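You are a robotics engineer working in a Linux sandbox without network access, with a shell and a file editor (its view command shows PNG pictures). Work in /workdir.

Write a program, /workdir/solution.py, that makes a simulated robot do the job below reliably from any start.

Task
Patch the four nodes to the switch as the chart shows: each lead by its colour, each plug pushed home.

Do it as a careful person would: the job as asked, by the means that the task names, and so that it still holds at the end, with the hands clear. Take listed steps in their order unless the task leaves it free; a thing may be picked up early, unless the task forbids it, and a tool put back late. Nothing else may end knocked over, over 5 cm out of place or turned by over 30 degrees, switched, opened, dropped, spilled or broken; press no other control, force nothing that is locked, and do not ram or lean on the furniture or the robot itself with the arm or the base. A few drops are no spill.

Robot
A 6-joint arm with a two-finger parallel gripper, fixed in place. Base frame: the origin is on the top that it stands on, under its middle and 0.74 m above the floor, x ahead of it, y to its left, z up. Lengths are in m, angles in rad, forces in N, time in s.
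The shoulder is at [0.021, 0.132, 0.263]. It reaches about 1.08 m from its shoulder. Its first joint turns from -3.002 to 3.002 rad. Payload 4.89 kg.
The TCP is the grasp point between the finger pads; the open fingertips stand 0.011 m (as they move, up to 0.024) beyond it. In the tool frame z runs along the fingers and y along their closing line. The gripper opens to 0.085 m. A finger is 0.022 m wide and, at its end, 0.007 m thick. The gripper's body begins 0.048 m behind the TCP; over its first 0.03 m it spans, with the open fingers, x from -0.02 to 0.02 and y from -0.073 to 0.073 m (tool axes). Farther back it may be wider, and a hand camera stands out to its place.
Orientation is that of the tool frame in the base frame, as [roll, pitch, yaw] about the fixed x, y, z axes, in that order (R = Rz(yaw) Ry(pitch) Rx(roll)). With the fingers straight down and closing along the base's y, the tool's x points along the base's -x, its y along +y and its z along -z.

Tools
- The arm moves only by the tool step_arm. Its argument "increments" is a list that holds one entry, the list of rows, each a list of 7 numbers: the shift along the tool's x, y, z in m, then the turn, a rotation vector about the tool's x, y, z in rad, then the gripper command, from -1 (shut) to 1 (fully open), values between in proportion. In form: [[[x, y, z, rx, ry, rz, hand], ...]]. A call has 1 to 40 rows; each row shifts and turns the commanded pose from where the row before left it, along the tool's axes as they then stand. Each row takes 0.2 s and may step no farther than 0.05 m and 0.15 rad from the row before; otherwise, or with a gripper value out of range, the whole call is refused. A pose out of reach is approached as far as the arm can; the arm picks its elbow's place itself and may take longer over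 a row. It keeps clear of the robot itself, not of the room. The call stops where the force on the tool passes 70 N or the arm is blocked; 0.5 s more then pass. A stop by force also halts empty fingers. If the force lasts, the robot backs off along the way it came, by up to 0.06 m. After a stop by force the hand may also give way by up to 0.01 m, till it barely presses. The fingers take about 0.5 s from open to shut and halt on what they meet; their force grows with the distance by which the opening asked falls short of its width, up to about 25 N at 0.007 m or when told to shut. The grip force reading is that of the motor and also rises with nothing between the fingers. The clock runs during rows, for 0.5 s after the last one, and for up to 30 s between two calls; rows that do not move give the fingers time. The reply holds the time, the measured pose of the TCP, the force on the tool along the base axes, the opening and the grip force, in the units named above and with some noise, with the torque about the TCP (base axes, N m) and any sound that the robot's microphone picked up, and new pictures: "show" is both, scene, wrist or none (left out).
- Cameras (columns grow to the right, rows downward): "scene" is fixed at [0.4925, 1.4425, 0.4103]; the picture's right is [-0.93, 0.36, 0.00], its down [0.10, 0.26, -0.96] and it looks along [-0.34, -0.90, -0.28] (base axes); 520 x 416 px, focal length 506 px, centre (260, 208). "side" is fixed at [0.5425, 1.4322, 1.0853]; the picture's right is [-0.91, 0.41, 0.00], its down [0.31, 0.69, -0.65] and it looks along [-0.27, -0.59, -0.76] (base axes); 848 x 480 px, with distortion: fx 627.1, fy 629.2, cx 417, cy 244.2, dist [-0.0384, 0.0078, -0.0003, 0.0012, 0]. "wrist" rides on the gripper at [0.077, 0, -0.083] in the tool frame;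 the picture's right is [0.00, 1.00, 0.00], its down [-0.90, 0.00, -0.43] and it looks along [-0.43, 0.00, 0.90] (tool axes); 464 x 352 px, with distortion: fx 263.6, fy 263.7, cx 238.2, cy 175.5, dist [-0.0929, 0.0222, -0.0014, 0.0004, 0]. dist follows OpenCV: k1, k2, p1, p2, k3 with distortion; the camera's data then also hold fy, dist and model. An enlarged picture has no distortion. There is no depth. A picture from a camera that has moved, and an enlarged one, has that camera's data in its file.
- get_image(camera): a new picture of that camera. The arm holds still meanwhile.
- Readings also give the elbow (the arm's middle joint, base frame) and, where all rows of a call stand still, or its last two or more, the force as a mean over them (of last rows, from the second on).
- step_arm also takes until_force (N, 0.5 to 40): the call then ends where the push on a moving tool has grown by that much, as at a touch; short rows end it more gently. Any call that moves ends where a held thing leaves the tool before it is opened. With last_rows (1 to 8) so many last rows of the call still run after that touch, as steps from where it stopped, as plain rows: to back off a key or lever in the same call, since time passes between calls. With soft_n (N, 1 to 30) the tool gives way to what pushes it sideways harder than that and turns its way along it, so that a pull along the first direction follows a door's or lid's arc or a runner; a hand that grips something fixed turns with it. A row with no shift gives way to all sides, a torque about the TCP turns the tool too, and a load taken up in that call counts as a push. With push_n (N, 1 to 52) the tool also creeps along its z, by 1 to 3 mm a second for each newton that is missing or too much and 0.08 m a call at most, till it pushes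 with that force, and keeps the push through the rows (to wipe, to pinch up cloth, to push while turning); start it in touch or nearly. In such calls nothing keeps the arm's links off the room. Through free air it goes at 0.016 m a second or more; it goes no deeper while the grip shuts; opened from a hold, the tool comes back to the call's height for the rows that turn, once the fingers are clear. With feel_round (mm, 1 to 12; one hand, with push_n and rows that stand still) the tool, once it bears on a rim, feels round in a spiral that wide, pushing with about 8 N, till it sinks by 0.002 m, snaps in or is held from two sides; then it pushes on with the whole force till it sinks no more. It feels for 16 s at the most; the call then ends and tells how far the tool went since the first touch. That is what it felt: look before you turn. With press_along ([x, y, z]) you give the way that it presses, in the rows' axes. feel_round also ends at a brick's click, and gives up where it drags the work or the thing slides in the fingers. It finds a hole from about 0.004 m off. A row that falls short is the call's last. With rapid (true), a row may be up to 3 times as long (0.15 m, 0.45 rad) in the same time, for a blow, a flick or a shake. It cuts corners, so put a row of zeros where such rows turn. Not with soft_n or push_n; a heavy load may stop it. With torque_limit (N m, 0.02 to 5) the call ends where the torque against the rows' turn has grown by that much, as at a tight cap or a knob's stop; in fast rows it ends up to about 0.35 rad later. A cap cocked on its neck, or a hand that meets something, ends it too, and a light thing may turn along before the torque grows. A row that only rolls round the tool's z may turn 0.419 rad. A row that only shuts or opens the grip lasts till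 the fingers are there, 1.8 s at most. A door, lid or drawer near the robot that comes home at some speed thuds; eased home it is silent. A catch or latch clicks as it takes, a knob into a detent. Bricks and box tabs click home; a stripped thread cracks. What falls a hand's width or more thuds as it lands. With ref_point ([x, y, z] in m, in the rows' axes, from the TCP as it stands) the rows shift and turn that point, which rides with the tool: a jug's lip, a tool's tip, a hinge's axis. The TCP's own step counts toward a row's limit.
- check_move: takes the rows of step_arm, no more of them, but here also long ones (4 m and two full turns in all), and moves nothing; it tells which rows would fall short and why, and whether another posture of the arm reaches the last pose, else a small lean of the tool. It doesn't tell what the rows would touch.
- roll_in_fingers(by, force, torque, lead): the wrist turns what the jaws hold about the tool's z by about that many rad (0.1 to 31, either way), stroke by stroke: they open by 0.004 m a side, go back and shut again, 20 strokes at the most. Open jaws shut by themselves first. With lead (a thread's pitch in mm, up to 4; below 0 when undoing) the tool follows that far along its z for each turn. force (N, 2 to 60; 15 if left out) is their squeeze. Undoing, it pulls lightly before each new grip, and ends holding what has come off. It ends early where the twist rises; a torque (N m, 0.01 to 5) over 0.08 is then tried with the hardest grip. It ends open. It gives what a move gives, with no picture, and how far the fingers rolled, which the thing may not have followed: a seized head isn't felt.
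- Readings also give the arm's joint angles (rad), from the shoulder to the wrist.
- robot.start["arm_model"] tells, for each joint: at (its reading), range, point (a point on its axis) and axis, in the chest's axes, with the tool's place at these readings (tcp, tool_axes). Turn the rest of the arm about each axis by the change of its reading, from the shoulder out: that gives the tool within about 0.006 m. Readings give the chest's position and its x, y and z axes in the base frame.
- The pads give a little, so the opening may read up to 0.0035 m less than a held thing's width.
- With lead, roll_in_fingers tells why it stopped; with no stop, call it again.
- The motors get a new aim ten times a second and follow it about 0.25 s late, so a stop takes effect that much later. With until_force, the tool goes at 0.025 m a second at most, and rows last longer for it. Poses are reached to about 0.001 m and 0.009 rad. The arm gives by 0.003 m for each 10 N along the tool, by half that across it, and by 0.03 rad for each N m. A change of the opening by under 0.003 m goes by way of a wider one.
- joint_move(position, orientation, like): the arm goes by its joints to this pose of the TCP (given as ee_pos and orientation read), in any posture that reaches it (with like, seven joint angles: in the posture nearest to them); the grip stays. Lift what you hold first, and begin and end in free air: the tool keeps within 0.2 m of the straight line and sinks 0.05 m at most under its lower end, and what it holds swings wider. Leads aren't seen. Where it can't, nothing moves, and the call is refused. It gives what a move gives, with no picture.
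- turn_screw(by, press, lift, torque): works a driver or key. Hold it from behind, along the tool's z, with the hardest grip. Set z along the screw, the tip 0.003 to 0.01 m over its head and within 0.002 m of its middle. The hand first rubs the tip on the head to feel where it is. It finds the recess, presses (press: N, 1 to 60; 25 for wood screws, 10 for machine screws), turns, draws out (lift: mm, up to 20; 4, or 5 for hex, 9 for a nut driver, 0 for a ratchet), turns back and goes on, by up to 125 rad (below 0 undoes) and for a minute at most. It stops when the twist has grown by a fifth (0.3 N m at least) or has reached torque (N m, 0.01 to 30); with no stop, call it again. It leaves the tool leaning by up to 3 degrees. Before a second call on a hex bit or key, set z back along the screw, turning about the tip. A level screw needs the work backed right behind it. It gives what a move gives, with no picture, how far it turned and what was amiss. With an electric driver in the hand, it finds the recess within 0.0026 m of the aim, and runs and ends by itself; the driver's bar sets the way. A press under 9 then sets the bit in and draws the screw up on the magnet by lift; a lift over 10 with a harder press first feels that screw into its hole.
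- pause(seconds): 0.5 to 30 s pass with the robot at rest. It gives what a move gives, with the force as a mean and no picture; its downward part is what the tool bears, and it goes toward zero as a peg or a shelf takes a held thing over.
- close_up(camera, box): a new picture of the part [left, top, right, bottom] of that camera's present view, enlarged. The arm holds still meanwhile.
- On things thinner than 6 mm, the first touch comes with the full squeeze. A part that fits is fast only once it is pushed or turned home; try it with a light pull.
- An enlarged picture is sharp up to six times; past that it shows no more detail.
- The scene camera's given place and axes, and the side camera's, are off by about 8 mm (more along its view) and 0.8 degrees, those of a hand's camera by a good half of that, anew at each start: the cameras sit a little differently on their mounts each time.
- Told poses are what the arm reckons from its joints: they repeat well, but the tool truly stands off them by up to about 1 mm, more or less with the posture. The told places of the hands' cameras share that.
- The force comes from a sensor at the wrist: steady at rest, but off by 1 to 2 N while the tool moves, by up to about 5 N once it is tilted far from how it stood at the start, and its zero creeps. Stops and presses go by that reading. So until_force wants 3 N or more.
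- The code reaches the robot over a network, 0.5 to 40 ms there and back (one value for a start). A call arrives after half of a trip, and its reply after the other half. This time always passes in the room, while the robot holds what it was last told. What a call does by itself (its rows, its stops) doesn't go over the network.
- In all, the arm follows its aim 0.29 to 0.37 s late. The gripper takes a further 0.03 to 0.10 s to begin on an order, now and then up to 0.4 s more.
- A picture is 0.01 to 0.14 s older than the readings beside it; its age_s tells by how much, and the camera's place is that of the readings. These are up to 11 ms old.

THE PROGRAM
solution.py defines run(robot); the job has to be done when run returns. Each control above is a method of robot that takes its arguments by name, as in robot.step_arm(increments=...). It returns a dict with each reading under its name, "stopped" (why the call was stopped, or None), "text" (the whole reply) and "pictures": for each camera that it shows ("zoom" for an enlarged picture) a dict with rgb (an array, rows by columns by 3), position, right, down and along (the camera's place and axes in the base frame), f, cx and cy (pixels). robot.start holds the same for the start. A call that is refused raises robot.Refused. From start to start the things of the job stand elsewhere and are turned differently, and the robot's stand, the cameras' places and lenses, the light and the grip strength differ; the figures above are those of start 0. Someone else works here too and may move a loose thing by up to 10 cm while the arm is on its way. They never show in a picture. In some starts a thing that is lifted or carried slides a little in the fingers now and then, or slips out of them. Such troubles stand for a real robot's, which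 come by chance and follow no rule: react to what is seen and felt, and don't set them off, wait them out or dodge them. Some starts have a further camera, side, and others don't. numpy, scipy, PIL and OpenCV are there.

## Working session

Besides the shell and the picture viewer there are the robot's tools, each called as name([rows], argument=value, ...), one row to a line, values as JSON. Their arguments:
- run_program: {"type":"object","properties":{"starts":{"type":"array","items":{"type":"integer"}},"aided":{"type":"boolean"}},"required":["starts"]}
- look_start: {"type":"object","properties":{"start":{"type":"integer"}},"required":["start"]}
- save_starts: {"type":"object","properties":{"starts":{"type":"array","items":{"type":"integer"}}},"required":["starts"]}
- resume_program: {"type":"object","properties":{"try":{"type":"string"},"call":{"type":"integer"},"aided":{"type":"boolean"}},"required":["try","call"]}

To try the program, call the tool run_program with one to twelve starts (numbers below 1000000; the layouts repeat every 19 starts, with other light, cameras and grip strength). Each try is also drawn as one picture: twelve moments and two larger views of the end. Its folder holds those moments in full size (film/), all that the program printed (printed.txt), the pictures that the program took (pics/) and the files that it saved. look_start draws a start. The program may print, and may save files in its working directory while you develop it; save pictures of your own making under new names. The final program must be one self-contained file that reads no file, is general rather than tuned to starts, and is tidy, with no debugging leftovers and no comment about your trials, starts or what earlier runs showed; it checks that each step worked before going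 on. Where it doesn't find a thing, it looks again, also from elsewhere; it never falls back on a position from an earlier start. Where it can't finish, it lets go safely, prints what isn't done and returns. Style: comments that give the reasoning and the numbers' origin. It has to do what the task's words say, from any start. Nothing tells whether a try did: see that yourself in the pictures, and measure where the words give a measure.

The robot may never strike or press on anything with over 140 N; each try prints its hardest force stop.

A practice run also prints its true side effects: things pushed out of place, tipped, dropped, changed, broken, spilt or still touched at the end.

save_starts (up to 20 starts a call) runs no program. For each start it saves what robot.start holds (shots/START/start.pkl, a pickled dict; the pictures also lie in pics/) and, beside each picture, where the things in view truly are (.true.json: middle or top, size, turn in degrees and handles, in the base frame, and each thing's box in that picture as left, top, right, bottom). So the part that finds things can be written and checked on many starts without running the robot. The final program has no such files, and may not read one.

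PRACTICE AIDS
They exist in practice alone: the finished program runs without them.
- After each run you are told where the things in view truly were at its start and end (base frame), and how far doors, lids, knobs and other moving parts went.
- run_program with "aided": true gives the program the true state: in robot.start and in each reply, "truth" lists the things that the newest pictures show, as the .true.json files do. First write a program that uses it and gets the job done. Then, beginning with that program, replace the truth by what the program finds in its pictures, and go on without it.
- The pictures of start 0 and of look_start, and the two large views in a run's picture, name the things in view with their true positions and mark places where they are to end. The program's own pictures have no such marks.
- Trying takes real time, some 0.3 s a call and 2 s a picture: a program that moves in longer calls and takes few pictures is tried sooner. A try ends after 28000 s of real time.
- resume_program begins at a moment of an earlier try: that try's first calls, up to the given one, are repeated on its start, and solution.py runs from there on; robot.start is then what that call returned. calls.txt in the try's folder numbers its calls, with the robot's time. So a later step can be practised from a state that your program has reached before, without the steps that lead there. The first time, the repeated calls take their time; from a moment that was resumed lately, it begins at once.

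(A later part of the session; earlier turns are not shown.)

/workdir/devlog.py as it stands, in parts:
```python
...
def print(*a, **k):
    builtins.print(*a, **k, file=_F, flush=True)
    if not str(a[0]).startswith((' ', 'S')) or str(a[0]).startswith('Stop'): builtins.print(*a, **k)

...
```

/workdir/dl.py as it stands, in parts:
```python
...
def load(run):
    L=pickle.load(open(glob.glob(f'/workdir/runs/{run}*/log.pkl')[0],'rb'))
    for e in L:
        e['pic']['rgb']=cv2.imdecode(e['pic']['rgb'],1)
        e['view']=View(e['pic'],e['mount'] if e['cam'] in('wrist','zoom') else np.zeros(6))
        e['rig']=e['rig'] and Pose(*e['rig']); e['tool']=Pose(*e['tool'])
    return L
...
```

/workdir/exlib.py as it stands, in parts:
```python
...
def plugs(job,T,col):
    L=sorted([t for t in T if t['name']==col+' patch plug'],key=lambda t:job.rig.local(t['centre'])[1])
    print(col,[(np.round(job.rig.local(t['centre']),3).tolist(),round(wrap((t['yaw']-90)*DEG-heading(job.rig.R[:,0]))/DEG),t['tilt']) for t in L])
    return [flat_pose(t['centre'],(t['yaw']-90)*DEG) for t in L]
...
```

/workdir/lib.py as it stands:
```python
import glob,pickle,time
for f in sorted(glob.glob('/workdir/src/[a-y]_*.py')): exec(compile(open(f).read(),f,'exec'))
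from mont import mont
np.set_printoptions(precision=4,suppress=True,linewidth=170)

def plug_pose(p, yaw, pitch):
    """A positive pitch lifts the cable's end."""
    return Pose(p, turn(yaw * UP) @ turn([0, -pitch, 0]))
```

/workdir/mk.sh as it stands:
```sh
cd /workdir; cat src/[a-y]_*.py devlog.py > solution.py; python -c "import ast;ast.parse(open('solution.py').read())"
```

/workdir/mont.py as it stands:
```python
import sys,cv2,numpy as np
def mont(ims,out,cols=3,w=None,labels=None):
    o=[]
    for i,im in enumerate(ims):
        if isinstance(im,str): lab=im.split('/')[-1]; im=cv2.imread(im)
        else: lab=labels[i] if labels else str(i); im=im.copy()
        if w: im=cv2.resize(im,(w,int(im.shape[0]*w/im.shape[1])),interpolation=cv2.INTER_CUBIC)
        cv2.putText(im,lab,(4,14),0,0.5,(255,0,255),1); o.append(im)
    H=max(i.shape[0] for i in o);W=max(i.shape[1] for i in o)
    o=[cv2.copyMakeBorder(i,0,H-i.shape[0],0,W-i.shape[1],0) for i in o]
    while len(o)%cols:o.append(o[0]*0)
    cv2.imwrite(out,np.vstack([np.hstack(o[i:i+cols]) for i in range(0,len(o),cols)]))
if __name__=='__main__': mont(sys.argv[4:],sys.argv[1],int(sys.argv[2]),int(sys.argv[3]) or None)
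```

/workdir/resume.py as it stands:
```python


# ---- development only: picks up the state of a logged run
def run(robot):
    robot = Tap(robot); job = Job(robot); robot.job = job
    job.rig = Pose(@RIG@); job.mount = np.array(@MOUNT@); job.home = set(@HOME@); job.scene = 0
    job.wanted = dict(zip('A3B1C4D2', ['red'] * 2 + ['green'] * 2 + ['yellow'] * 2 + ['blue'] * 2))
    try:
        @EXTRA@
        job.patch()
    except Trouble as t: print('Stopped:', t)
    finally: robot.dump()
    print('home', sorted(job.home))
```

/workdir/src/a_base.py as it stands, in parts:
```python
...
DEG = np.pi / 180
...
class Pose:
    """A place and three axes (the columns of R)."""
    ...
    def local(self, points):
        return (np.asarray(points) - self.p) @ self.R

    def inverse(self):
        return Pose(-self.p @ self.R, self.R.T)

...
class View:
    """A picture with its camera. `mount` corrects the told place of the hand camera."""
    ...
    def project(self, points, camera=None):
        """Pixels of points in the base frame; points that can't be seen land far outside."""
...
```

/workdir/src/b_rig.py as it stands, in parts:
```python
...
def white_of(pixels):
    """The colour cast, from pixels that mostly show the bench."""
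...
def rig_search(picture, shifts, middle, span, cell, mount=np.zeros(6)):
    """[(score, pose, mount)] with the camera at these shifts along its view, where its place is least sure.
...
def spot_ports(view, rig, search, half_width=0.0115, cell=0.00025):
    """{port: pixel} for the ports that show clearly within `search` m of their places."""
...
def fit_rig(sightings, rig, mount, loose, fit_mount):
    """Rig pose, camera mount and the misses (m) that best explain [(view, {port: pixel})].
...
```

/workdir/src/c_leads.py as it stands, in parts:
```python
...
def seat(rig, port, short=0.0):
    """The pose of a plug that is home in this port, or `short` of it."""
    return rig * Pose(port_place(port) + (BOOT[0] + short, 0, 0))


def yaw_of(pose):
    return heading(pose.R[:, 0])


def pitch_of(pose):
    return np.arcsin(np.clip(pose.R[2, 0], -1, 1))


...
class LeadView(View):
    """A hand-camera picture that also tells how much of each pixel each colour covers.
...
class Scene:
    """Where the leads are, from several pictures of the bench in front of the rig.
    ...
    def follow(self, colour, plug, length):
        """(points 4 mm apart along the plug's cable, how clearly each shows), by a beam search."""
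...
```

run_program(starts=[200,201,202,203,204,205,206,207,208,209], aided=false)

```text
start 200: the program ran to its end; ended at 767 s after 419 calls; force stops 0; side effects: none; picture: runs/022_start200/film.png
truly, at the start (base frame, m): red patch lead middle [0.671, -0.222, 0.003]; red patch plug middle [0.696, -0.313, 0.006], turned -178.0 degrees; red patch plug middle [0.653, -0.314, 0.006], turned -178.0 degrees; green patch lead middle [0.811, -0.213, 0.003]; green patch plug middle [0.857, -0.295, 0.006], turned -164.0 degrees; green patch plug middle [0.816, -0.307, 0.006], turned -164.0 degrees; yellow patch lead middle [0.559, -0.205, 0.003]; yellow patch plug middle [0.595, -0.292, 0.006], turned -171.0 degrees; yellow patch plug middle [0.552, -0.299, 0.006], turned -171.0 degrees; blue patch lead middle [0.763, -0.283, 0.003]; blue patch plug middle [0.773, -0.376, 0.006], turned 173.0 degrees; blue patch plug middle [0.73, -0.371, 0.006], turned 173.0 degrees; power module middle [0.495, -0.222, 0.026], turned 180.0 degrees; grey relay middle [0.453, -0.222, 0.023], turned -180.0 degrees
truly, at the end (base frame, m): red patch lead middle [0.776, -0.339, 0.023]; red patch plug middle [0.858, -0.416, 0.042], turned -177.0 degrees; red patch plug middle [0.695, -0.419, 0.042], turned 178.0 degrees; green patch lead middle [0.782, -0.33, 0.022]; green patch plug middle [0.813, -0.417, 0.042], turned -179.0 degrees; green patch plug middle [0.754, -0.418, 0.042], turned -179.0 degrees; yellow patch lead middle [0.634, -0.333, 0.022]; yellow patch plug middle [0.665, -0.42, 0.042], turned -179.0 degrees; yellow patch plug middle [0.607, -0.421, 0.042], turned -179.0 degrees; blue patch lead middle [0.641, -0.34, 0.022]; blue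 patch plug middle [0.724, -0.419, 0.042], turned -176.0 degrees; blue patch plug middle [0.561, -0.421, 0.042], turned 178.0 degrees; patch rig middle [0.711, -0.481, 0.04], turned -179.0 degrees; green node module middle [0.495, -0.417, 0.031], turned -180.0 degrees; yellow node module middle [0.495, -0.322, 0.031], turned -180.0 degrees; patch chart middle [0.726, -0.609, 0.13], turned -178.0 degrees
All four leads are patched and latched.

start 201: the program ran to its end; ended at 797 s after 430 calls; force stops 0; side effects: none; picture: runs/022_start201/film.png
truly, at the start (base frame, m): red patch lead middle [0.286, 0.777, 0.003]; red patch plug middle [0.195, 0.758, 0.006], turned 89.0 degrees; red patch plug middle [0.195, 0.801, 0.006], turned 87.0 degrees; green patch lead middle [0.325, 0.622, 0.003]; green patch plug middle [0.233, 0.601, 0.006], turned 90.0 degrees; green patch plug middle [0.233, 0.644, 0.006], turned 90.0 degrees; yellow patch lead middle [0.315, 0.844, 0.019]; yellow patch plug middle [0.226, 0.858, 0.009], turned -7.0 degrees; yellow patch plug middle [0.238, 0.892, 0.007], turned 150.0 degrees; blue patch lead middle [0.252, 0.676, 0.003]; blue patch plug middle [0.158, 0.661, 0.006], turned 84.0 degrees; blue patch plug middle [0.163, 0.704, 0.006], turned 84.0 degrees; patch rig middle [0.038, 0.737, 0.04], turned 91.0 degrees; orange t-shirt middle [0.127, 0.393, 0.03], its own corners (two of the hem, then the upper outer ends) [[0.162, 0.382, 0.002], [0.152, 0.324, 0.002], [0.171, 0.361, 0.023], [0.092, 0.393, 0.002]], the middle of its top edge [0.093, 0.33, 0.002], 21% lying open; patch chart middle [-0.106, 0.742, 0.13], turned 88.0 degrees; yellow node module middle [0.178, 0.955, 0.031], turned 90.0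 degrees
truly, at the end (base frame, m): red patch lead middle [0.18, 0.673, 0.022]; red patch plug middle [0.102, 0.59, 0.042], turned 94.0 degrees; red patch plug middle [0.098, 0.753, 0.042], turned 89.0 degrees; green patch lead middle [0.189, 0.666, 0.023]; green patch plug middle [0.101, 0.636, 0.042], turned 91.0 degrees; green patch plug middle [0.1, 0.693, 0.042], turned 91.0 degrees; yellow patch lead middle [0.186, 0.818, 0.027]; yellow patch plug middle [0.098, 0.783, 0.042], turned 92.0 degrees; yellow patch plug middle [0.097, 0.842, 0.042], turned 91.0 degrees; blue patch lead middle [0.178, 0.808, 0.027]; blue patch plug middle [0.099, 0.724, 0.042], turned 94.0 degrees; blue patch plug middle [0.096, 0.887, 0.042], turned 89.0 degrees; patch rig middle [0.037, 0.737, 0.04], turned 91.0 degrees; yellow node module middle [0.178, 0.955, 0.031], turned 90.0 degrees; green node module middle [0.083, 0.955, 0.031], turned 90.0 degrees; patch chart middle [-0.106, 0.742, 0.13], turned 88.0 degrees
the yellow plug didn't lie flat; looking again
the yellow plug didn't lie flat; looking again
All four leads are patched and latched.

start 202: the program ran to its end; ended at 1160 s after 589 calls; force stops 0; side effects: none; picture: runs/022_start202/film.png
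truly, at the start (base frame, m): red patch lead middle [0.251, 0.781, 0.003]; red patch plug middle [0.162, 0.752, 0.006], turned 95.0 degrees; red patch plug middle [0.158, 0.795, 0.006], turned 95.0 degrees; green patch lead middle [0.318, 0.6, 0.004]; green patch plug middle [0.224, 0.595, 0.006], turned 80.0 degrees; green patch plug middle [0.231, 0.637, 0.007], turned 81.0 degrees; yellow patch lead middle [0.316, 0.865, 0.003]; yellow patch plug middle [0.23, 0.827, 0.006], turned 100.0 degrees; yellow patch plug middle [0.223, 0.87, 0.006], turned 100.0 degrees; blue patch lead middle [0.232, 0.637, 0.003]; blue patch plug middle [0.138, 0.64, 0.006], turned 75.0 degrees; blue patch plug middle [0.149, 0.681, 0.006], turned 75.0 degrees
truly, at the end (base frame, m): red patch lead middle [0.177, 0.673, 0.024]; red patch plug middle [0.098, 0.592, 0.042], turned 91.0 degrees; red patch plug middle [0.097, 0.755, 0.042], turned 89.0 degrees; green patch lead middle [0.184, 0.656, 0.023]; green patch plug middle [0.098, 0.637, 0.042], turned 90.0 degrees; green patch plug middle [0.098, 0.695, 0.042], turned 90.0 degrees; yellow patch lead middle [0.186, 0.814, 0.022]; yellow patch plug middle [0.098, 0.785, 0.042], turned 90.0 degrees; yellow patch plug middle [0.098, 0.843, 0.042], turned 90.0 degrees; blue patch lead middle [0.178, 0.808, 0.022]; blue patch plug middle [0.098, 0.726, 0.042], turned 93.0 degrees; blue patch plug middle [0.098, 0.888, 0.042], turned 88.0 degrees; patch rig middle [0.036, 0.74, 0.04], turned 90.0 degrees; yellow node module middle [0.176, 0.955, 0.031], turned 90.0 degrees; green node module middle [0.081, 0.955, 0.031], turned 90.0 degrees; patch chart middle [-0.101, 0.759, 0.13], turned 90.0 degrees
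the green plug didn't lie flat; looking again
the green plug didn't lie flat; looking again
the fingers didn't close on the red lead as they should; looking again
the fingers met something beside the green plug; looking again
the fingers met something beside the green plug; looking again
the fingers met something beside the green plug; looking again
the fingers met something beside the green plug; looking again
the fingers met something beside the green plug; looking again
All four leads are patched and latched.

start 203: the program ran to its end; ended at 1730 s after 1026 calls; force stops 0; side effects: none; picture: runs/022_start203/film.png
truly, at the start (base frame, m): red patch lead middle [0.245, 0.788, 0.003]; red patch plug middle [0.155, 0.76, 0.006], turned 93.0 degrees; red patch plug middle [0.152, 0.803, 0.006], turned 93.0 degrees; green patch lead middle [0.332, 0.618, 0.003]; green patch plug middle [0.242, 0.592, 0.006], turned 94.0 degrees; green patch plug middle [0.24, 0.635, 0.006], turned 94.0 degrees; yellow patch lead middle [0.344, 0.816, 0.003]; yellow patch plug middle [0.255, 0.79, 0.007], turned 92.0 degrees; yellow patch plug middle [0.252, 0.833, 0.006], turned 93.0 degrees; blue patch lead middle [0.249, 0.684, 0.003]; blue patch plug middle [0.156, 0.67, 0.006], turned 85.0 degrees; blue patch plug middle [0.16, 0.713, 0.006], turned 85.0 degrees; orange t-shirt middle [0.127, 0.393, 0.03], its own corners (two of the hem, then the upper outer ends) [[0.162, 0.382, 0.002], [0.152, 0.324, 0.002], [0.171, 0.361, 0.023], [0.092, 0.393, 0.001]], the middle of its top edge [0.093, 0.33, 0.002], 21% lying open; patch rig middle [0.048, 0.742, 0.04], turned 89.0 degrees
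truly, at the end (base frame, m): red patch lead middle [0.188, 0.674, 0.022]; red patch plug middle [0.108, 0.594, 0.042], turned 92.0 degrees; red patch plug middle [0.109, 0.756, 0.042], turned 87.0 degrees; green patch lead middle [0.197, 0.666, 0.023]; green patch plug middle [0.108, 0.639, 0.042], turned 90.0 degrees; green patch plug middle [0.109, 0.697, 0.042], turned 89.0 degrees; yellow patch lead middle [0.196, 0.807, 0.026]; yellow patch plug middle [0.111, 0.788, 0.042], turned 92.0 degrees; yellow patch plug middle [0.111, 0.844, 0.042], turned 87.0 degrees; blue patch lead middle [0.19, 0.819, 0.019]; blue patch plug middle [0.11, 0.728, 0.042], turned 92.0 degrees; blue patch plug middle [0.146, 0.885, 0.011], turned 131.0 degrees; orange t-shirt middle [0.127, 0.393, 0.03], its own corners (two of the hem, then the upper outer ends) [[0.162, 0.382, 0.002], [0.152, 0.324, 0.002], [0.171, 0.361, 0.023], [0.092, 0.393, 0.001]], the middle of its top edge [0.093, 0.33, 0.002], 21% lying open; patch rig middle [0.048, 0.742, 0.04], turned 90.0 degrees; patch chart middle [-0.082, 0.736, 0.13], turned 87.0 degrees; yellow node module middle [0.178, 0.955, 0.031], turned 90.0 degrees
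the yellow plug didn't lie flat; looking again
the yellow plug didn't lie flat; looking again
the blue plug doesn't go into port D; looking again
the fingers met something beside the yellow plug; looking again
the blue plug doesn't go into port D; looking again
no free blue plug shows; looking again
no free blue plug shows; looking again
no free blue plug shows; looking again
no free blue plug shows; looking again
no free blue plug shows; looking again
no free blue plug shows; looking again
no free blue plug shows; looking again
no free blue plug shows; looking again
no free blue plug shows; looking again
no free blue plug shows; looking again
no free blue plug shows; looking again
no free blue plug shows; looking again
no free blue plug shows; looking again
no free blue plug shows; looking again
no free blue plug shows; looking again
no free blue plug shows; looking again
no free blue plug shows; looking again
no free blue plug shows; looking again
no free blue plug shows; looking again
no free blue plug shows; looking again
no free blue plug shows; looking again
no free blue plug shows; looking again
no free blue plug shows; looking again
no free blue plug shows; looking again
no free blue plug shows; looking again
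no free blue plug shows; looking again
no free blue plug shows; looking again
no free blue plug shows; looking again
no free blue plug shows; looking again
no free blue plug shows; looking again
Not patched: D

start 204: the program ran to its end; ended at 848 s after 457 calls; force stops 0; side effects: none; picture: runs/022_start204/film.png
truly, at the start (base frame, m): red patch lead middle [0.245, 0.783, 0.003]; red patch plug middle [0.152, 0.769, 0.006], turned 85.0 degrees; red patch plug middle [0.155, 0.812, 0.006], turned 85.0 degrees; green patch lead middle [0.268, 0.612, 0.003]; green patch plug middle [0.177, 0.59, 0.006], turned 91.0 degrees; green patch plug middle [0.177, 0.633, 0.006], turned 91.0 degrees; yellow patch lead middle [0.265, 0.897, 0.003]; yellow patch plug middle [0.183, 0.853, 0.006], turned 105.0 degrees; yellow patch plug middle [0.172, 0.894, 0.006], turned 105.0 degrees; blue patch lead middle [0.315, 0.726, 0.003]; blue patch plug middle [0.224, 0.699, 0.006], turned 93.0 degrees; blue patch plug middle [0.222, 0.742, 0.006], turned 93.0 degrees; orange t-shirt middle [0.127, 0.393, 0.03], its own corners (two of the hem, then the upper outer ends) [[0.162, 0.382, 0.002], [0.152, 0.324, 0.002], [0.171, 0.361, 0.023], [0.092, 0.393, 0.002]], the middle of its top edge [0.093, 0.329, 0.002], 21% lying open
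truly, at the end (base frame, m): red patch lead middle [0.136, 0.675, 0.027]; red patch plug middle [0.091, 0.595, 0.042], turned 92.0 degrees; red patch plug middle [0.085, 0.758, 0.042], turned 93.0 degrees; green patch lead middle [0.176, 0.673, 0.022]; green patch plug middle [0.09, 0.641, 0.042], turned 92.0 degrees; green patch plug middle [0.087, 0.698, 0.042], turned 92.0 degrees; yellow patch lead middle [0.171, 0.821, 0.026]; yellow patch plug middle [0.083, 0.788, 0.042], turned 92.0 degrees; yellow patch plug middle [0.082, 0.846, 0.042], turned 92.0 degrees; blue patch lead middle [0.163, 0.814, 0.026]; blue patch plug middle [0.086, 0.729, 0.042], turned 94.0 degrees; blue patch plug middle [0.079, 0.892, 0.042], turned 91.0 degrees; patch rig middle [0.024, 0.741, 0.04], turned 92.0 degrees; yellow node module middle [0.178, 0.955, 0.031], turned 90.0 degrees; green node module middle [0.083, 0.955, 0.031], turned 90.0 degrees; patch chart middle [-0.116, 0.743, 0.13], turned 86.0 degrees
the fingers didn't close on the blue lead as they should; looking again
All four leads are patched and latched.

start 205: the program ran to its end; ended at 918 s after 470 calls; force stops 0; side effects: none; picture: runs/022_start205/film.png
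truly, at the start (base frame, m): red patch lead middle [0.231, 0.783, 0.003]; red patch plug middle [0.143, 0.754, 0.006], turned 95.0 degrees; red patch plug middle [0.137, 0.795, 0.006], turned 92.0 degrees; green patch lead middle [0.312, 0.61, 0.003]; green patch plug middle [0.219, 0.6, 0.006], turned 83.0 degrees; green patch plug middle [0.224, 0.643, 0.006], turned 83.0 degrees; yellow patch lead middle [0.241, 0.834, 0.004]; yellow patch plug middle [0.153, 0.862, 0.006], turned 60.0 degrees; yellow patch plug middle [0.163, 0.88, 0.006], turned 73.0 degrees; blue patch lead middle [0.308, 0.759, 0.004]; blue patch plug middle [0.217, 0.737, 0.006], turned 90.0 degrees; blue patch plug middle [0.216, 0.779, 0.007], turned 90.0 degrees; patch chart middle [-0.111, 0.748, 0.13], turned 91.0 degrees; patch rig middle [0.038, 0.74, 0.04], turned 90.0 degrees; orange t-shirt middle [0.127, 0.393, 0.03], its own corners (two of the hem, then the upper outer ends) [[0.162, 0.382, 0.002], [0.152, 0.324, 0.002], [0.171, 0.361, 0.023], [0.092, 0.393, 0.002]], the middle of its top edge [0.093, 0.33, 0.002], 21% lying open
truly, at the end (base frame, m): red patch lead middle [0.178, 0.671, 0.021]; red patch plug middle [0.099, 0.591, 0.042], turned 91.0 degrees; red patch plug middle [0.1, 0.754, 0.042], turned 87.0 degrees; green patch lead middle [0.188, 0.666, 0.022]; green patch plug middle [0.1, 0.637, 0.042], turned 90.0 degrees; green patch plug middle [0.1, 0.695, 0.042], turned 90.0 degrees; yellow patch lead middle [0.183, 0.814, 0.023]; yellow patch plug middle [0.099, 0.843, 0.042], turned 90.0 degrees; yellow patch plug middle [0.099, 0.785, 0.042], turned 90.0 degrees; blue patch lead middle [0.179, 0.807, 0.023]; blue patch plug middle [0.1, 0.726, 0.042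], turned 93.0 degrees; blue patch plug middle [0.1, 0.888, 0.042], turned 88.0 degrees; patch rig middle [0.038, 0.74, 0.04], turned 90.0 degrees; yellow node module middle [0.178, 0.955, 0.031], turned 90.0 degrees; green node module middle [0.083, 0.955, 0.031], turned 90.0 degrees; orange node module middle [0.178, 0.997, 0.031], turned 90.0 degrees
All four leads are patched and latched.

start 206: the program ran to its end; ended at 880 s after 462 calls; force stops 0; side effects: none; picture: runs/022_start206/film.png
truly, at the start (base frame, m): red patch lead middle [0.244, 0.797, 0.003]; red patch plug middle [0.158, 0.759, 0.006], turned 100.0 degrees; red patch plug middle [0.15, 0.801, 0.006], turned 100.0 degrees; green patch lead middle [0.288, 0.608, 0.003]; green patch plug middle [0.199, 0.578, 0.006], turned 96.0 degrees; green patch plug middle [0.195, 0.621, 0.006], turned 96.0 degrees; yellow patch lead middle [0.299, 0.876, 0.003]; yellow patch plug middle [0.206, 0.863, 0.006], turned 84.0 degrees; yellow patch plug middle [0.21, 0.906, 0.006], turned 84.0 degrees; blue patch lead middle [0.245, 0.696, 0.003]; blue patch plug middle [0.154, 0.669, 0.006], turned 93.0 degrees; blue patch plug middle [0.152, 0.712, 0.006], turned 93.0 degrees; orange t-shirt middle [0.127, 0.393, 0.03], its own corners (two of the hem, then the upper outer ends) [[0.162, 0.382, 0.002], [0.152, 0.324, 0.002], [0.171, 0.361, 0.023], [0.092, 0.393, 0.002]], the middle of its top edge [0.093, 0.329, 0.002], 21% lying open
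truly, at the end (base frame, m): red patch lead middle [0.168, 0.662, 0.021]; red patch plug middle [0.085, 0.588, 0.042], turned 88.0 degrees; red patch plug middle [0.094, 0.75, 0.042], turned 84.0 degrees; green patch lead middle [0.176, 0.657, 0.022]; green patch plug middle [0.087, 0.633, 0.042], turned 87.0 degrees; green patch plug middle [0.09, 0.691, 0.042], turned 87.0 degrees; yellow patch lead middle [0.185, 0.805, 0.025]; yellow patch plug middle [0.095, 0.781, 0.042], turned 87.0 degrees; yellow patch plug middle [0.097, 0.838, 0.042], turned 87.0 degrees; blue patch lead middle [0.176, 0.799, 0.024]; blue patch plug middle [0.092, 0.722, 0.042], turned 89.0 degrees; blue patch plug middle [0.101, 0.884, 0.042], turned 86.0 degrees; patch rig middle [0.031, 0.739, 0.04], turned 87.0 degrees; yellow node module middle [0.178, 0.955, 0.031], turned 90.0 degrees; green node module middle [0.083, 0.955, 0.031], turned 90.0 degrees; patch chart middle [-0.12, 0.745, 0.13], turned 89.0 degrees
All four leads are patched and latched.

start 207: the program ran to its end; ended at 872 s after 450 calls; force stops 0; side effects: none; picture: runs/022_start207/film.png
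truly, at the start (base frame, m): red patch lead middle [0.231, 0.759, 0.003]; red patch plug middle [0.137, 0.758, 0.006], turned 77.0 degrees; red patch plug middle [0.147, 0.8, 0.006], turned 77.0 degrees; green patch lead middle [0.248, 0.633, 0.003]; green patch plug middle [0.167, 0.587, 0.006], turned 107.0 degrees; green patch plug middle [0.154, 0.628, 0.006], turned 107.0 degrees; yellow patch lead middle [0.308, 0.847, 0.003]; yellow patch plug middle [0.214, 0.844, 0.006], turned 79.0 degrees; yellow patch plug middle [0.223, 0.886, 0.006], turned 79.0 degrees; blue patch lead middle [0.321, 0.692, 0.003]; blue patch plug middle [0.229, 0.669, 0.006], turned 92.0 degrees; blue patch plug middle [0.229, 0.712, 0.006], turned 90.0 degrees; patch chart middle [-0.101, 0.73, 0.13], turned 89.0 degrees; patch rig middle [0.04, 0.742, 0.039], turned 88.0 degrees; orange t-shirt middle [0.127, 0.393, 0.03], its own corners (two of the hem, then the upper outer ends) [[0.162, 0.382, 0.001], [0.152, 0.324, 0.002], [0.171, 0.361, 0.023], [0.092, 0.393, 0.001]], the middle of its top edge [0.093, 0.329, 0.002], 21% lying open
truly, at the end (base frame, m): red patch lead middle [0.177, 0.67, 0.021]; red patch plug middle [0.095, 0.591, 0.042], turned 90.0 degrees; red patch plug middle [0.101, 0.754, 0.042], turned 86.0 degrees; green patch lead middle [0.185, 0.662, 0.023]; green patch plug middle [0.097, 0.636, 0.042], turned 87.0 degrees; green patch plug middle [0.098, 0.695, 0.042], turned 88.0 degrees; yellow patch lead middle [0.191, 0.81, 0.024]; yellow patch plug middle [0.102, 0.784, 0.042], turned 88.0 degrees; yellow patch plug middle [0.105, 0.843, 0.042], turned 88.0 degrees; blue patch lead middle [0.183, 0.803, 0.023]; blue patch plug middle [0.1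, 0.725, 0.042], turned 91.0 degrees; blue patch plug middle [0.107, 0.887, 0.042], turned 85.0 degrees; patch rig middle [0.039, 0.742, 0.039], turned 88.0 degrees; yellow node module middle [0.178, 0.955, 0.03], turned 90.0 degrees; green node module middle [0.083, 0.955, 0.03], turned 90.0 degrees; patch chart middle [-0.101, 0.73, 0.13], turned 89.0 degrees
All four leads are patched and latched.

start 208: the program ran to its end; ended at 755 s after 407 calls; force stops 0; side effects: none; picture: runs/022_start208/film.png
truly, at the start (base frame, m): red patch lead middle [0.652, -0.197, 0.003]; red patch plug middle [0.695, -0.28, 0.006], turned -166.0 degrees; red patch plug middle [0.653, -0.291, 0.006], turned -166.0 degrees; green patch lead middle [0.864, -0.227, 0.003]; green patch plug middle [0.864, -0.321, 0.006], turned 167.0 degrees; green patch plug middle [0.822, -0.311, 0.006], turned 167.0 degrees; yellow patch lead middle [0.55, -0.189, 0.003]; yellow patch plug middle [0.59, -0.274, 0.006], turned -168.0 degrees; yellow patch plug middle [0.548, -0.283, 0.006], turned -168.0 degrees; blue patch lead middle [0.781, -0.215, 0.003]; blue patch plug middle [0.782, -0.309, 0.006], turned 167.0 degrees; blue patch plug middle [0.74, -0.299, 0.006], turned 167.0 degrees; power module middle [0.495, -0.222, 0.026], turned 180.0 degrees; grey relay middle [0.453, -0.222, 0.023], turned -180.0 degrees
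truly, at the end (base frame, m): red patch lead middle [0.764, -0.277, 0.023]; red patch plug middle [0.844, -0.355, 0.042], turned -178.0 degrees; red patch plug middle [0.682, -0.357, 0.042], turned 178.0 degrees; green patch lead middle [0.769, -0.268, 0.022]; green patch plug middle [0.799, -0.355, 0.041], turned -179.0 degrees; green patch plug middle [0.741, -0.356, 0.042], turned -179.0 degrees; yellow patch lead middle [0.621, -0.271, 0.022]; yellow patch plug middle [0.651, -0.358, 0.042], turned -179.0 degrees; yellow patch plug middle [0.593, -0.358, 0.042], turned -179.0 degrees; blue patch lead middle [0.626, -0.278, 0.022]; blue patch plug middle [0.71, -0.357, 0.042], turned -176.0 degrees; blue patch plug middle [0.547, -0.358, 0.042], turned 180.0 degrees; patch rig middle [0.697, -0.419, 0.04], turned -179.0 degrees; yellow node module middle [0.495, -0.322, 0.031], turned -180.0 degrees; power module middle [0.495, -0.222, 0.026], turned 180.0 degrees; green node module middle [0.495, -0.417, 0.031], turned -180.0 degrees
All four leads are patched and latched.

start 209: the program ran to its end; ended at 888 s after 465 calls; force stops 0; side effects: none; picture: runs/022_start209/film.png
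truly, at the start (base frame, m): red patch lead middle [0.309, 0.762, 0.003]; red patch plug middle [0.215, 0.759, 0.006], turned 78.0 degrees; red patch plug middle [0.224, 0.801, 0.007], turned 79.0 degrees; green patch lead middle [0.233, 0.6, 0.003]; green patch plug middle [0.141, 0.584, 0.006], turned 87.0 degrees; green patch plug middle [0.143, 0.627, 0.006], turned 87.0 degrees; yellow patch lead middle [0.219, 0.806, 0.003]; yellow patch plug middle [0.13, 0.776, 0.006], turned 95.0 degrees; yellow patch plug middle [0.126, 0.819, 0.006], turned 95.0 degrees; blue patch lead middle [0.238, 0.721, 0.003]; blue patch plug middle [0.162, 0.683, 0.006], turned 120.0 degrees; blue patch plug middle [0.14, 0.72, 0.006], turned 120.0 degrees
truly, at the end (base frame, m): red patch lead middle [0.168, 0.664, 0.022]; red patch plug middle [0.087, 0.587, 0.042], turned 89.0 degrees; red patch plug middle [0.091, 0.75, 0.042], turned 86.0 degrees; green patch lead middle [0.177, 0.66, 0.023]; green patch plug middle [0.089, 0.633, 0.042], turned 88.0 degrees; green patch plug middle [0.089, 0.691, 0.042], turned 88.0 degrees; yellow patch lead middle [0.18, 0.807, 0.022]; yellow patch plug middle [0.091, 0.78, 0.042], turned 89.0 degrees; yellow patch plug middle [0.093, 0.839, 0.042], turned 88.0 degrees; blue patch lead middle [0.171, 0.794, 0.021]; blue patch plug middle [0.091, 0.721, 0.042], turned 91.0 degrees; blue patch plug middle [0.094, 0.884, 0.042], turned 87.0 degrees; patch rig middle [0.029, 0.737, 0.039], turned 89.0 degrees; yellow node module middle [0.177, 0.955, 0.03], turned 90.0 degrees; green node module middle [0.082, 0.955, 0.03], turned 90.0 degrees; patch chart middle [-0.11, 0.755, 0.13], turned 97.0 degrees
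All four leads are patched and latched.
```

View /workdir/runs/022_start203/film.png

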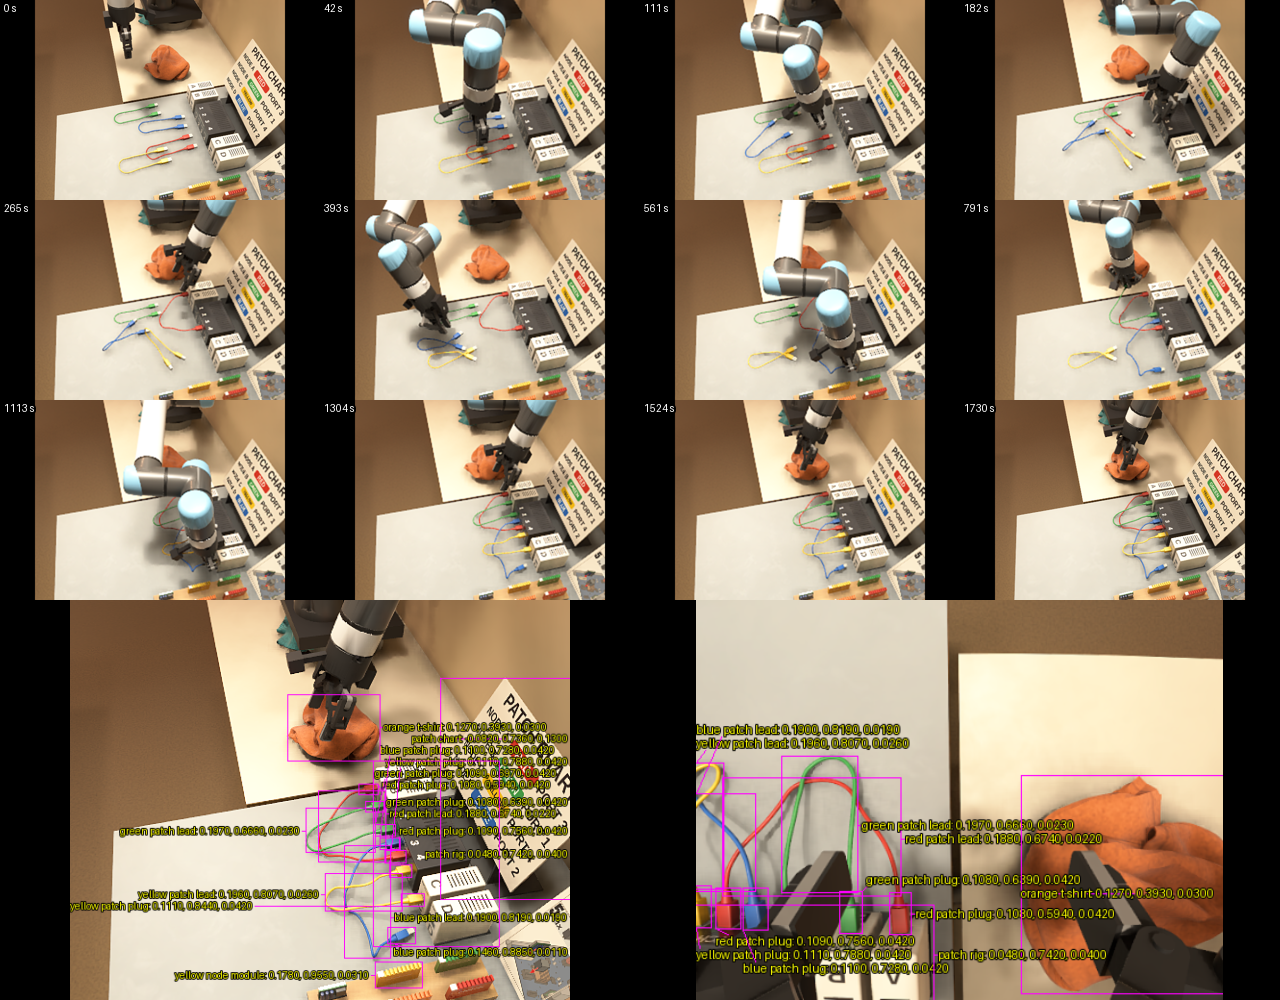

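```bash
cd /workdir; cp solution.py old/final_022.py; ls runs/022_start203/pics | head; ls runs/022_start203/pics | wc -l; ls runs/022_start203/pics | grep -n zoom.png | tail -22 | tr '\n' ' '; cat mkres.py
```

```text
000_scene.json
000_scene.png
000_side.json
000_side.png
000_wrist.json
000_wrist.png
001_scene.json
001_scene.png
002_side.json
002_side.png
706
166:155_zoom.png 178:175_zoom.png 198:220_zoom.png 202:230_zoom.png 214:264_zoom.png 218:273_zoom.png 222:293_zoom.png 226:310_zoom.png 244:350_zoom.png 248:360_zoom.png 260:393_zoom.png 278:421_zoom.png 282:431_zoom.png 300:472_zoom.png 318:495_zoom.png 322:504_zoom.png 334:539_zoom.png 338:549_zoom.png 356:586_zoom.png 360:596_zoom.png 364:614_zoom.png 368:633_zoom.png import sys,pickle,glob,os
run,n=sys.argv[1],int(sys.argv[2]); L=pickle.load(open(glob.glob(f'/workdir/runs/{run}*/log.pkl')[0],'rb'))
e=[e for e in L if e['n']<=n][-1]
s=open('/workdir/resume.py').read().replace('@RIG@',f"{e['rig'][0].tolist()}, {e['rig'][1].tolist()}").replace('@MOUNT@',str(e['mount'].tolist())).replace('@HOME@',repr(sorted(e['home'])))
s=s.replace('@ROLL@',os.environ.get('ROLL','1')).replace('@EXTRA@',os.environ.get('EXTRA','pass'))
os.system('sh /workdir/mk.sh'); open('/workdir/solution.py','a').write(s)
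```

```bash
cd /workdir; cat > pm.py <<'EOF'
"""pm.py run name name ... : montage of saved pictures"""
import sys,glob,cv2
from mont import mont
d=glob.glob(f'/workdir/runs/{sys.argv[1]}*')[0]
F=[sorted(glob.glob(f'{d}/pics/{int(a):03d}_*.png'))[0] for a in sys.argv[2:]]
mont([cv2.imread(f) for f in F],'v/m.png',min(4,len(F)),400 if len(F)>3 else 530,[f.split('/')[-1] for f in F])
EOF
ls runs/022_start203/pics | grep png | sed -n '75,200p' | tr '\n' ' '; python pm.py 022_start203 264 273 293 310 586 596 614 633
```

```text
111_zoom.png 120_wrist.png 121_zoom.png 144_wrist.png 146_wrist.png 148_wrist.png 150_wrist.png 154_wrist.png 155_zoom.png 164_wrist.png 166_wrist.png 168_wrist.png 170_wrist.png 174_wrist.png 175_zoom.png 187_wrist.png 189_wrist.png 191_wrist.png 194_wrist.png 209_wrist.png 211_wrist.png 213_wrist.png 215_wrist.png 219_wrist.png 220_zoom.png 229_wrist.png 230_zoom.png 253_wrist.png 255_wrist.png 257_wrist.png 259_wrist.png 263_wrist.png 264_zoom.png 272_wrist.png 273_zoom.png 292_wrist.png 293_zoom.png 309_wrist.png 310_zoom.png 333_wrist.png 335_wrist.png 337_wrist.png 339_wrist.png 341_wrist.png 344_wrist.png 346_wrist.png 349_wrist.png 350_zoom.png 359_wrist.png 360_zoom.png 382_wrist.png 384_wrist.png 386_wrist.png 389_wrist.png 392_wrist.png 393_zoom.png 405_wrist.png 407_wrist.png 409_wrist.png 411_wrist.png 413_wrist.png 415_wrist.png 417_wrist.png 420_wrist.png 421_zoom.png 430_wrist.png 431_zoom.png 455_wrist.png 457_wrist.png 459_wrist.png 461_wrist.png 464_wrist.png 466_wrist.png 468_wrist.png 471_wrist.png 472_zoom.png 478_wrist.png 480_wrist.png 482_wrist.png 484_wrist.png 486_wrist.png 488_wrist.png 490_wrist.png 494_wrist.png 495_zoom.png 503_wrist.png 504_zoom.png 529_wrist.png 531_wrist.png 533_wrist.png 535_wrist.png 538_wrist.png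 539_zoom.png 548_wrist.png 549_zoom.png 570_wrist.png 572_wrist.png 574_wrist.png 576_wrist.png 578_wrist.png 580_wrist.png 582_wrist.png 585_wrist.png 586_zoom.png 595_wrist.png 596_zoom.png 613_wrist.png 614_zoom.png 632_wrist.png 633_zoom.png 655_wrist.png 657_wrist.png 659_wrist.png 661_wrist.png 664_wrist.png 666_wrist.png 668_wrist.png 670_wrist.png 672_wrist.png 674_wrist.png 676_wrist.png 678_wrist.png 680_wrist.png 682_wrist.png 684_wrist.png 686_wrist.png 
```

View /workdir/v/m.png

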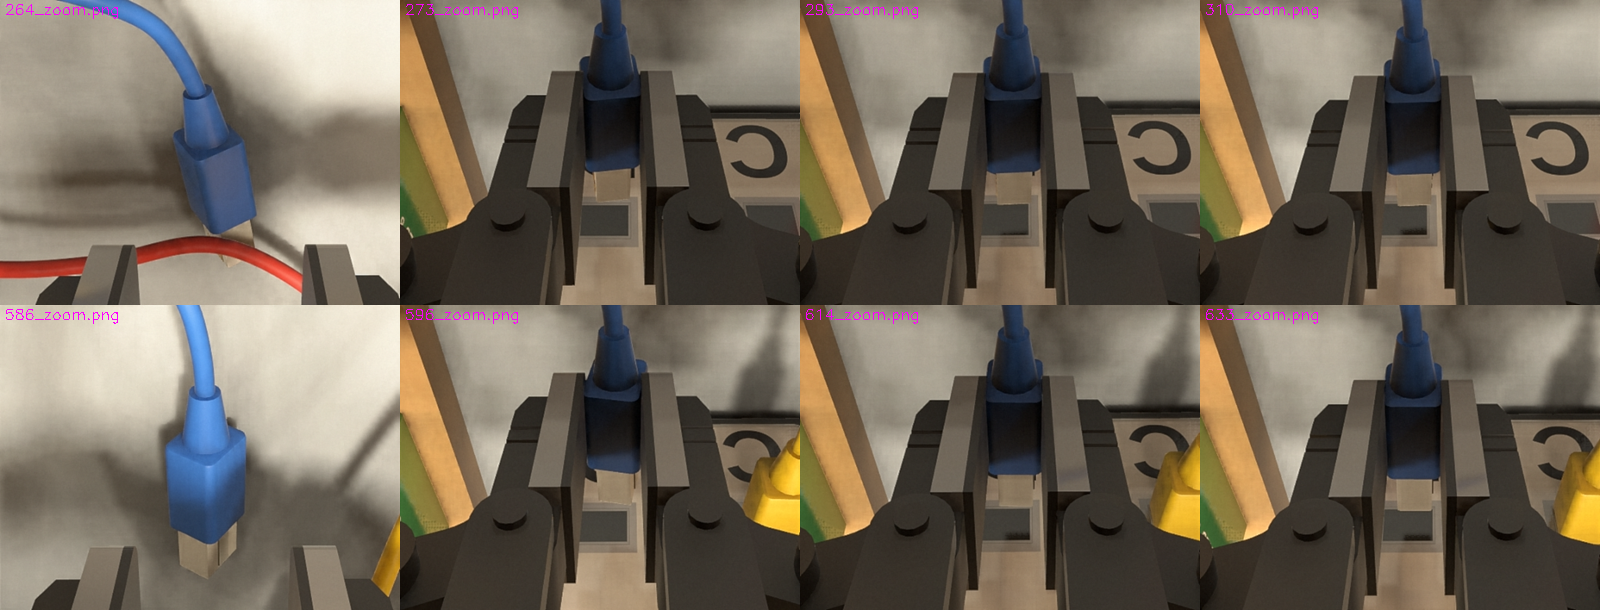

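```bash
cd /workdir; cat runs/018*/details.txt runs/021*/details.txt | grep -o "gentle [0-9.]*  cost [0-9.-]* grip [0-9.]*" | awk '{print $6}' | sort | uniq -c | tr '\n' ';'; echo; cat runs/022_start203/pics/657_wrist.json; cat > off.py <<'EOF'
"""offline access to a final-build run"""
from lib import *
import json
def pic(d,n):
    f=sorted(glob.glob(f'{d}/pics/{n:03d}_*.png'))[0]; p=json.load(open(f[:-3]+'json')); p['rgb']=cv2.imread(f)[:,:,::-1].copy(); return p
def numbers(d,cam='wrist'): return sorted(int(f.split('/')[-1].split('_')[0]) for f in glob.glob(f'{d}/pics/*_{cam}.png'))
def hand_of(p):
    s=pickle.load(open('/workdir/shots/0/start.pkl','rb'))
    t=Pose(s['ee_pos'],Rotation.from_euler('xyz',s['orientation']).as_matrix())
    return View(p).told*(View(s['pictures']['wrist']).told.inverse()*t)
def calib(d):
    N=[n for n in numbers(d) if n>0]; p=pic(d,N[0])
    _,rough,mount=rig_search(p,0.008*np.arange(-2,3),hand_of(p).p*[1,1,0],0.35,0.0025)[0]; rig=rough; P=[]
    for n in N[1:7]:
        P.append(pic(d,n)); S=[(View(q,mount),spot_ports(View(q,mount),rig,0.012 if len(P)==1 else 0.005)) for q in P]
        rig,mount,m=fit_rig(S,rough,mount,(0.02,0.02,0.003,0.1),True)
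    return rig,mount
def views_of(d,ns,mount):
    P=[pic(d,n) for n in ns]; white=white_of(np.vstack([p['rgb'][:200,100:360] for p in P[:4]]))
    return [LeadView(p,mount,white,hand_of(p)) for p in P]
EOF
cat > t17.py <<'EOF'
from off import *
d='runs/022_start203'; rig,mount=calib(d); print(rig.p,yaw_of(rig)/DEG,mount)
for ns in ([655,657,659,661],[655,657,659,661,664,666,668,670]):
    V=views_of(d,ns,mount); Scene.log.clear(); sc=Scene(V,rig,set('AB1234C'))
    print(sc.seated,{c:[rig.local(p.p) for p in P] for c,P in sc.plugs.items()})
    for l in Scene.log: print(l[0],l[1],np.round(l[2:7],2),rig.local(l[7].p),yaw_of(l[7])/DEG,pitch_of(l[7])/DEG)
EOF
python t17.py;  python pm.py 022_start203 655 657 659 661 664 666 668 670
```

```text
      2 0.0124;     21 0.0143;     74 0.0144;      1 0.0147;      5 0.0148;
{"position": [0.3504, 0.7049, 0.2772], "right": [-0.0111, -0.9999, 0.0022], "down": [-0.923, 0.011, 0.3846], "along": [-0.3846, 0.0022, -0.9231], "f": 263.6, "cx": 238.2, "cy": 175.5, "fy": 263.7, "dist": [-0.0929, 0.0222, -0.0014, 0.0004, 0], "model": "radial", "age_s": 0.043}[0.0986 0.7393 0.0002] -0.7544756408834866 [0.004  0.0019 0.0037 0.0009 0.0039 0.0005]
{'A': 'red', '3': 'red', '4': 'yellow', 'C': 'yellow', 'B': 'green', '1': 'green', '2': 'blue'} {'red': [], 'yellow': [], 'green': [], 'blue': []}
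blue 1 [0.88 0.07 1.03 0.11 1.74] [0.0465 0.1436 0.0103] 16.06044181313961 12.13651691552051
blue 1 [0.74 0.07 1.03 0.12 1.69] [0.0465 0.1436 0.0103] 16.049255124031987 12.1600606853336
blue 1 [0.51 0.32 0.4  0.18 0.86] [0.0899 0.1598 0.0145] -154.09632164968428 6.744243798860614
blue 1 [0.51 0.07 1.03 0.12 1.58] [0.0465 0.1436 0.0103] 16.13576360236289 12.079804862560483
{'A': 'red', '3': 'red', '4': 'yellow', 'C': 'yellow', 'B': 'green', '1': 'green', '2': 'blue'} {'red': [], 'yellow': [], 'green': [], 'blue': []}
blue 1 [0.87 0.07 1.03 0.12 1.74] [0.0465 0.1434 0.0106] 16.416345544005335 11.518491539611102
blue 1 [0.74 0.07 1.03 0.12 1.67] [0.0464 0.1434 0.0105] 16.462450360387265 11.473995812396131
blue 1 [0.51 0.24 0.45 0.17 0.98] [0.0895 0.1636 0.0134] -140.9750303717506 13.631858346870349
blue 1 [0.5  0.23 0.37 0.1  0.7 ] [ 0.0574 -0.0114  0.0399] 178.49523349575537 3.665983045292116
```

View /workdir/v/m.png

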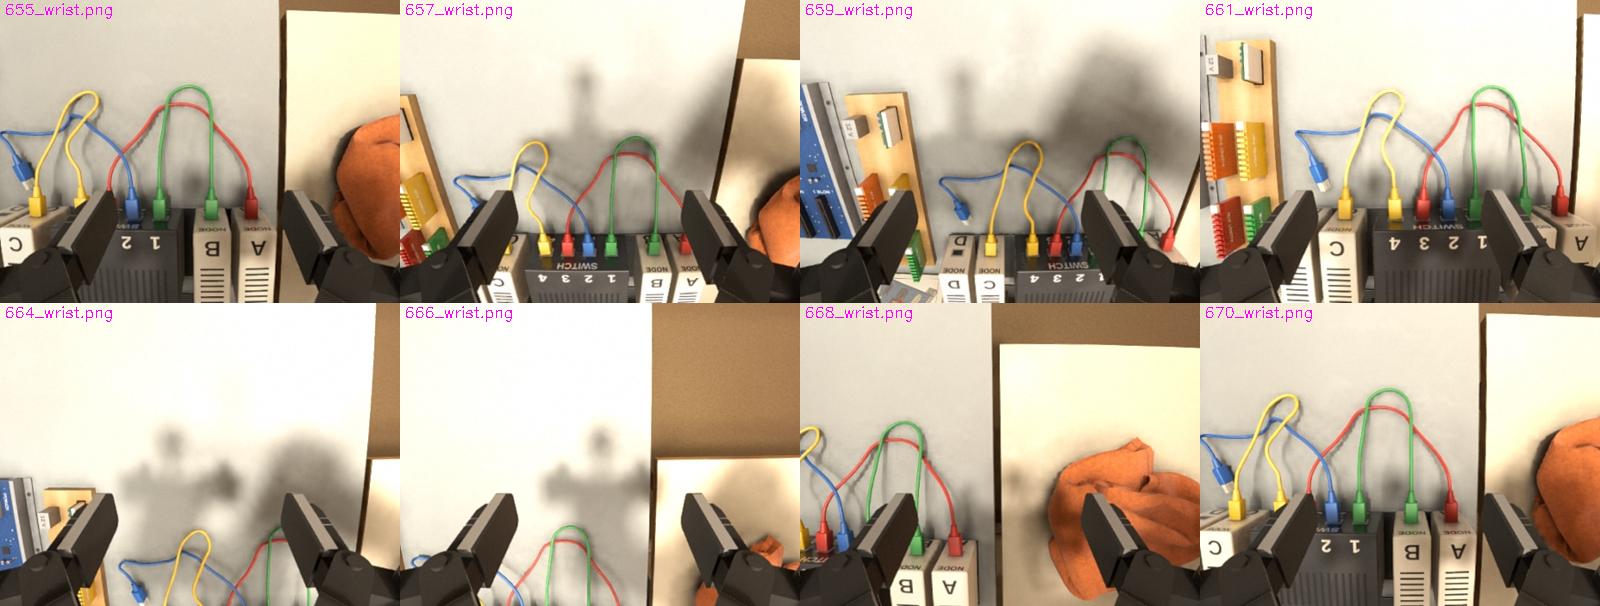

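```bash
cd /workdir; cat > t17.py <<'EOF'
from off import *
d='runs/022_start203'; rig,mount=calib(d)
V=views_of(d,[655,657,659,661],mount)
class S2(Scene):
    def __delattr__(self,n): pass
Scene.log.clear(); sc=S2(V,rig,set('AB1234C'))
plug=Scene.log[0][7]
pts,m=sc.follow('blue',plug,0.1); print(m.round(2)); print((rig.local(pts)*1000).round().T)
pts2,m=sc.follow('blue',seat(rig,'2'),0.27); print(m.round(2)); print((rig.local(pts2)*1000).round().T)
ims=[]
for v in V:
    im=cv2.resize(v.rgb[:,:,::-1],None,fx=3,fy=3,interpolation=cv2.INTER_CUBIC)
    for P,c in((pts,(0,0,255)),(pts2,(255,0,255))):
        for u in v.project(P): cv2.circle(im,tuple((u*3+1).astype(int)),2,c,-1)
    c=(v.project(rig((0.08,0.1,0.01)))*3).astype(int); x=max(0,c[0]-250);y=max(0,c[1]-200); ims.append(im[y:y+400,x:x+500])
mont(ims,'v/m.png',4,400,list('abcd'))
EOF
python t17.py; ls runs/022_start202/pics | grep zoom.png | tr '\n' ' '
```

```text
[ 0.34  0.35  0.35  0.36  0.35  0.33  0.32  0.52  0.03 -0.08 -0.03 -0.   -0.   -0.   -0.   -0.    0.    0.    0.   -0.   -0.   -0.   -0.   -0.   -0.  ]
[[ 73.  76.  80.  83.  86.  90.  93.  97. 100. 104. 108. 111. 115. 119. 122. 126. 130. 133. 137. 141. 144. 148. 152. 156. 159.]
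 [152. 153. 155. 158. 160. 162. 164. 166. 168. 169. 171. 172. 174. 175. 177. 178. 180. 181. 183. 184. 186. 188. 189. 191. 192.]
 [ 16.  16.  16.  16.  17.  17.  17.  17.  18.  18.  18.  18.  19.  19.  19.  19.  20.  20.  20.  20.  21.  21.  21.  21.  22.]]
[ 0.57  0.61  0.67  0.58  0.63  0.56  0.57  0.51  0.47  0.37  0.41  0.45  0.48  0.5   0.52  0.47  0.5   0.49  0.51  0.53  0.52  0.52  0.56  0.55  0.46 -0.17  0.17  0.58
  0.56  0.59  0.58  0.58  0.56  0.55  0.41  0.59  0.64  0.37  0.17  0.63  0.55  0.6   0.59  0.61  0.61  0.62  0.66  0.67  0.67  0.66  0.63  0.65  0.64  0.63  0.64  0.59
  0.59  0.65  0.66  0.56  0.28  0.07  0.    0.    0.    0.    0.    0.  ]
[[ 39.  43.  47.  51.  55.  59.  62.  66.  69.  72.  75.  78.  80.  83.  85.  88.  90.  93.  95.  97.  99. 101. 103. 105. 107. 110. 113. 115. 116. 117. 117. 117. 117.
  117. 116. 114. 111. 108. 105. 103. 101.  99.  98.  97.  96.  96.  95.  95.  95.  95.  95.  95.  95.  95.  95.  95.  96.  97.  97.  97.  96.  95.  93.  92.  91.  90.
   88.  87.]
 [-14. -13. -12. -11. -10.  -9.  -8.  -6.  -4.  -1.   1.   4.   6.   9.  12.  15.  18.  21.  24.  28.  31.  34.  38.  41.  44.  47.  49.  52.  56.  59.  62.  66.  69.
   72.  75.  78.  80.  82.  85.  89.  92.  96.  99. 103. 107. 111. 115. 119. 123. 127. 131. 135. 139. 143. 147. 151. 155. 159. 163. 167. 171. 175. 178. 182. 186. 190.
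  193. 197.]
 [ 42.  42.  42.  42.  42.  42.  42.  42.  42.  41.  40.  38.  37.  35.  34.  33.  33.  32.  31.  31.  30.  30.  28.  27.  26.  25.  24.  23.  21.  19.  16.  14.  12.
   10.   7.   5.   3.   2.   1.   1.   1.   1.   1.   1.   1.   1.   1.   1.   1.   1.   1.   1.   1.   1.   1.   1.   1.   1.   1.   1.   1.   1.   1.   0.  -0.  -1.
   -2.  -2.]]
023_zoom.png 037_zoom.png 063_zoom.png 088_zoom.png 099_zoom.png 136_zoom.png 146_zoom.png 178_zoom.png 198_zoom.png 242_zoom.png 261_zoom.png 271_zoom.png 304_zoom.png 314_zoom.png 345_zoom.png 362_zoom.png 399_zoom.png 416_zoom.png 426_zoom.png 460_zoom.png 470_zoom.png 501_zoom.png 517_zoom.png 560_zoom.png 569_zoom.png 599_zoom.png 609_zoom.png 
```

```bash
cd /workdir; python pm.py 022_start202 063 178 198 242 345 362 399 416 501 517 560 569
```

```text
(no output)
```

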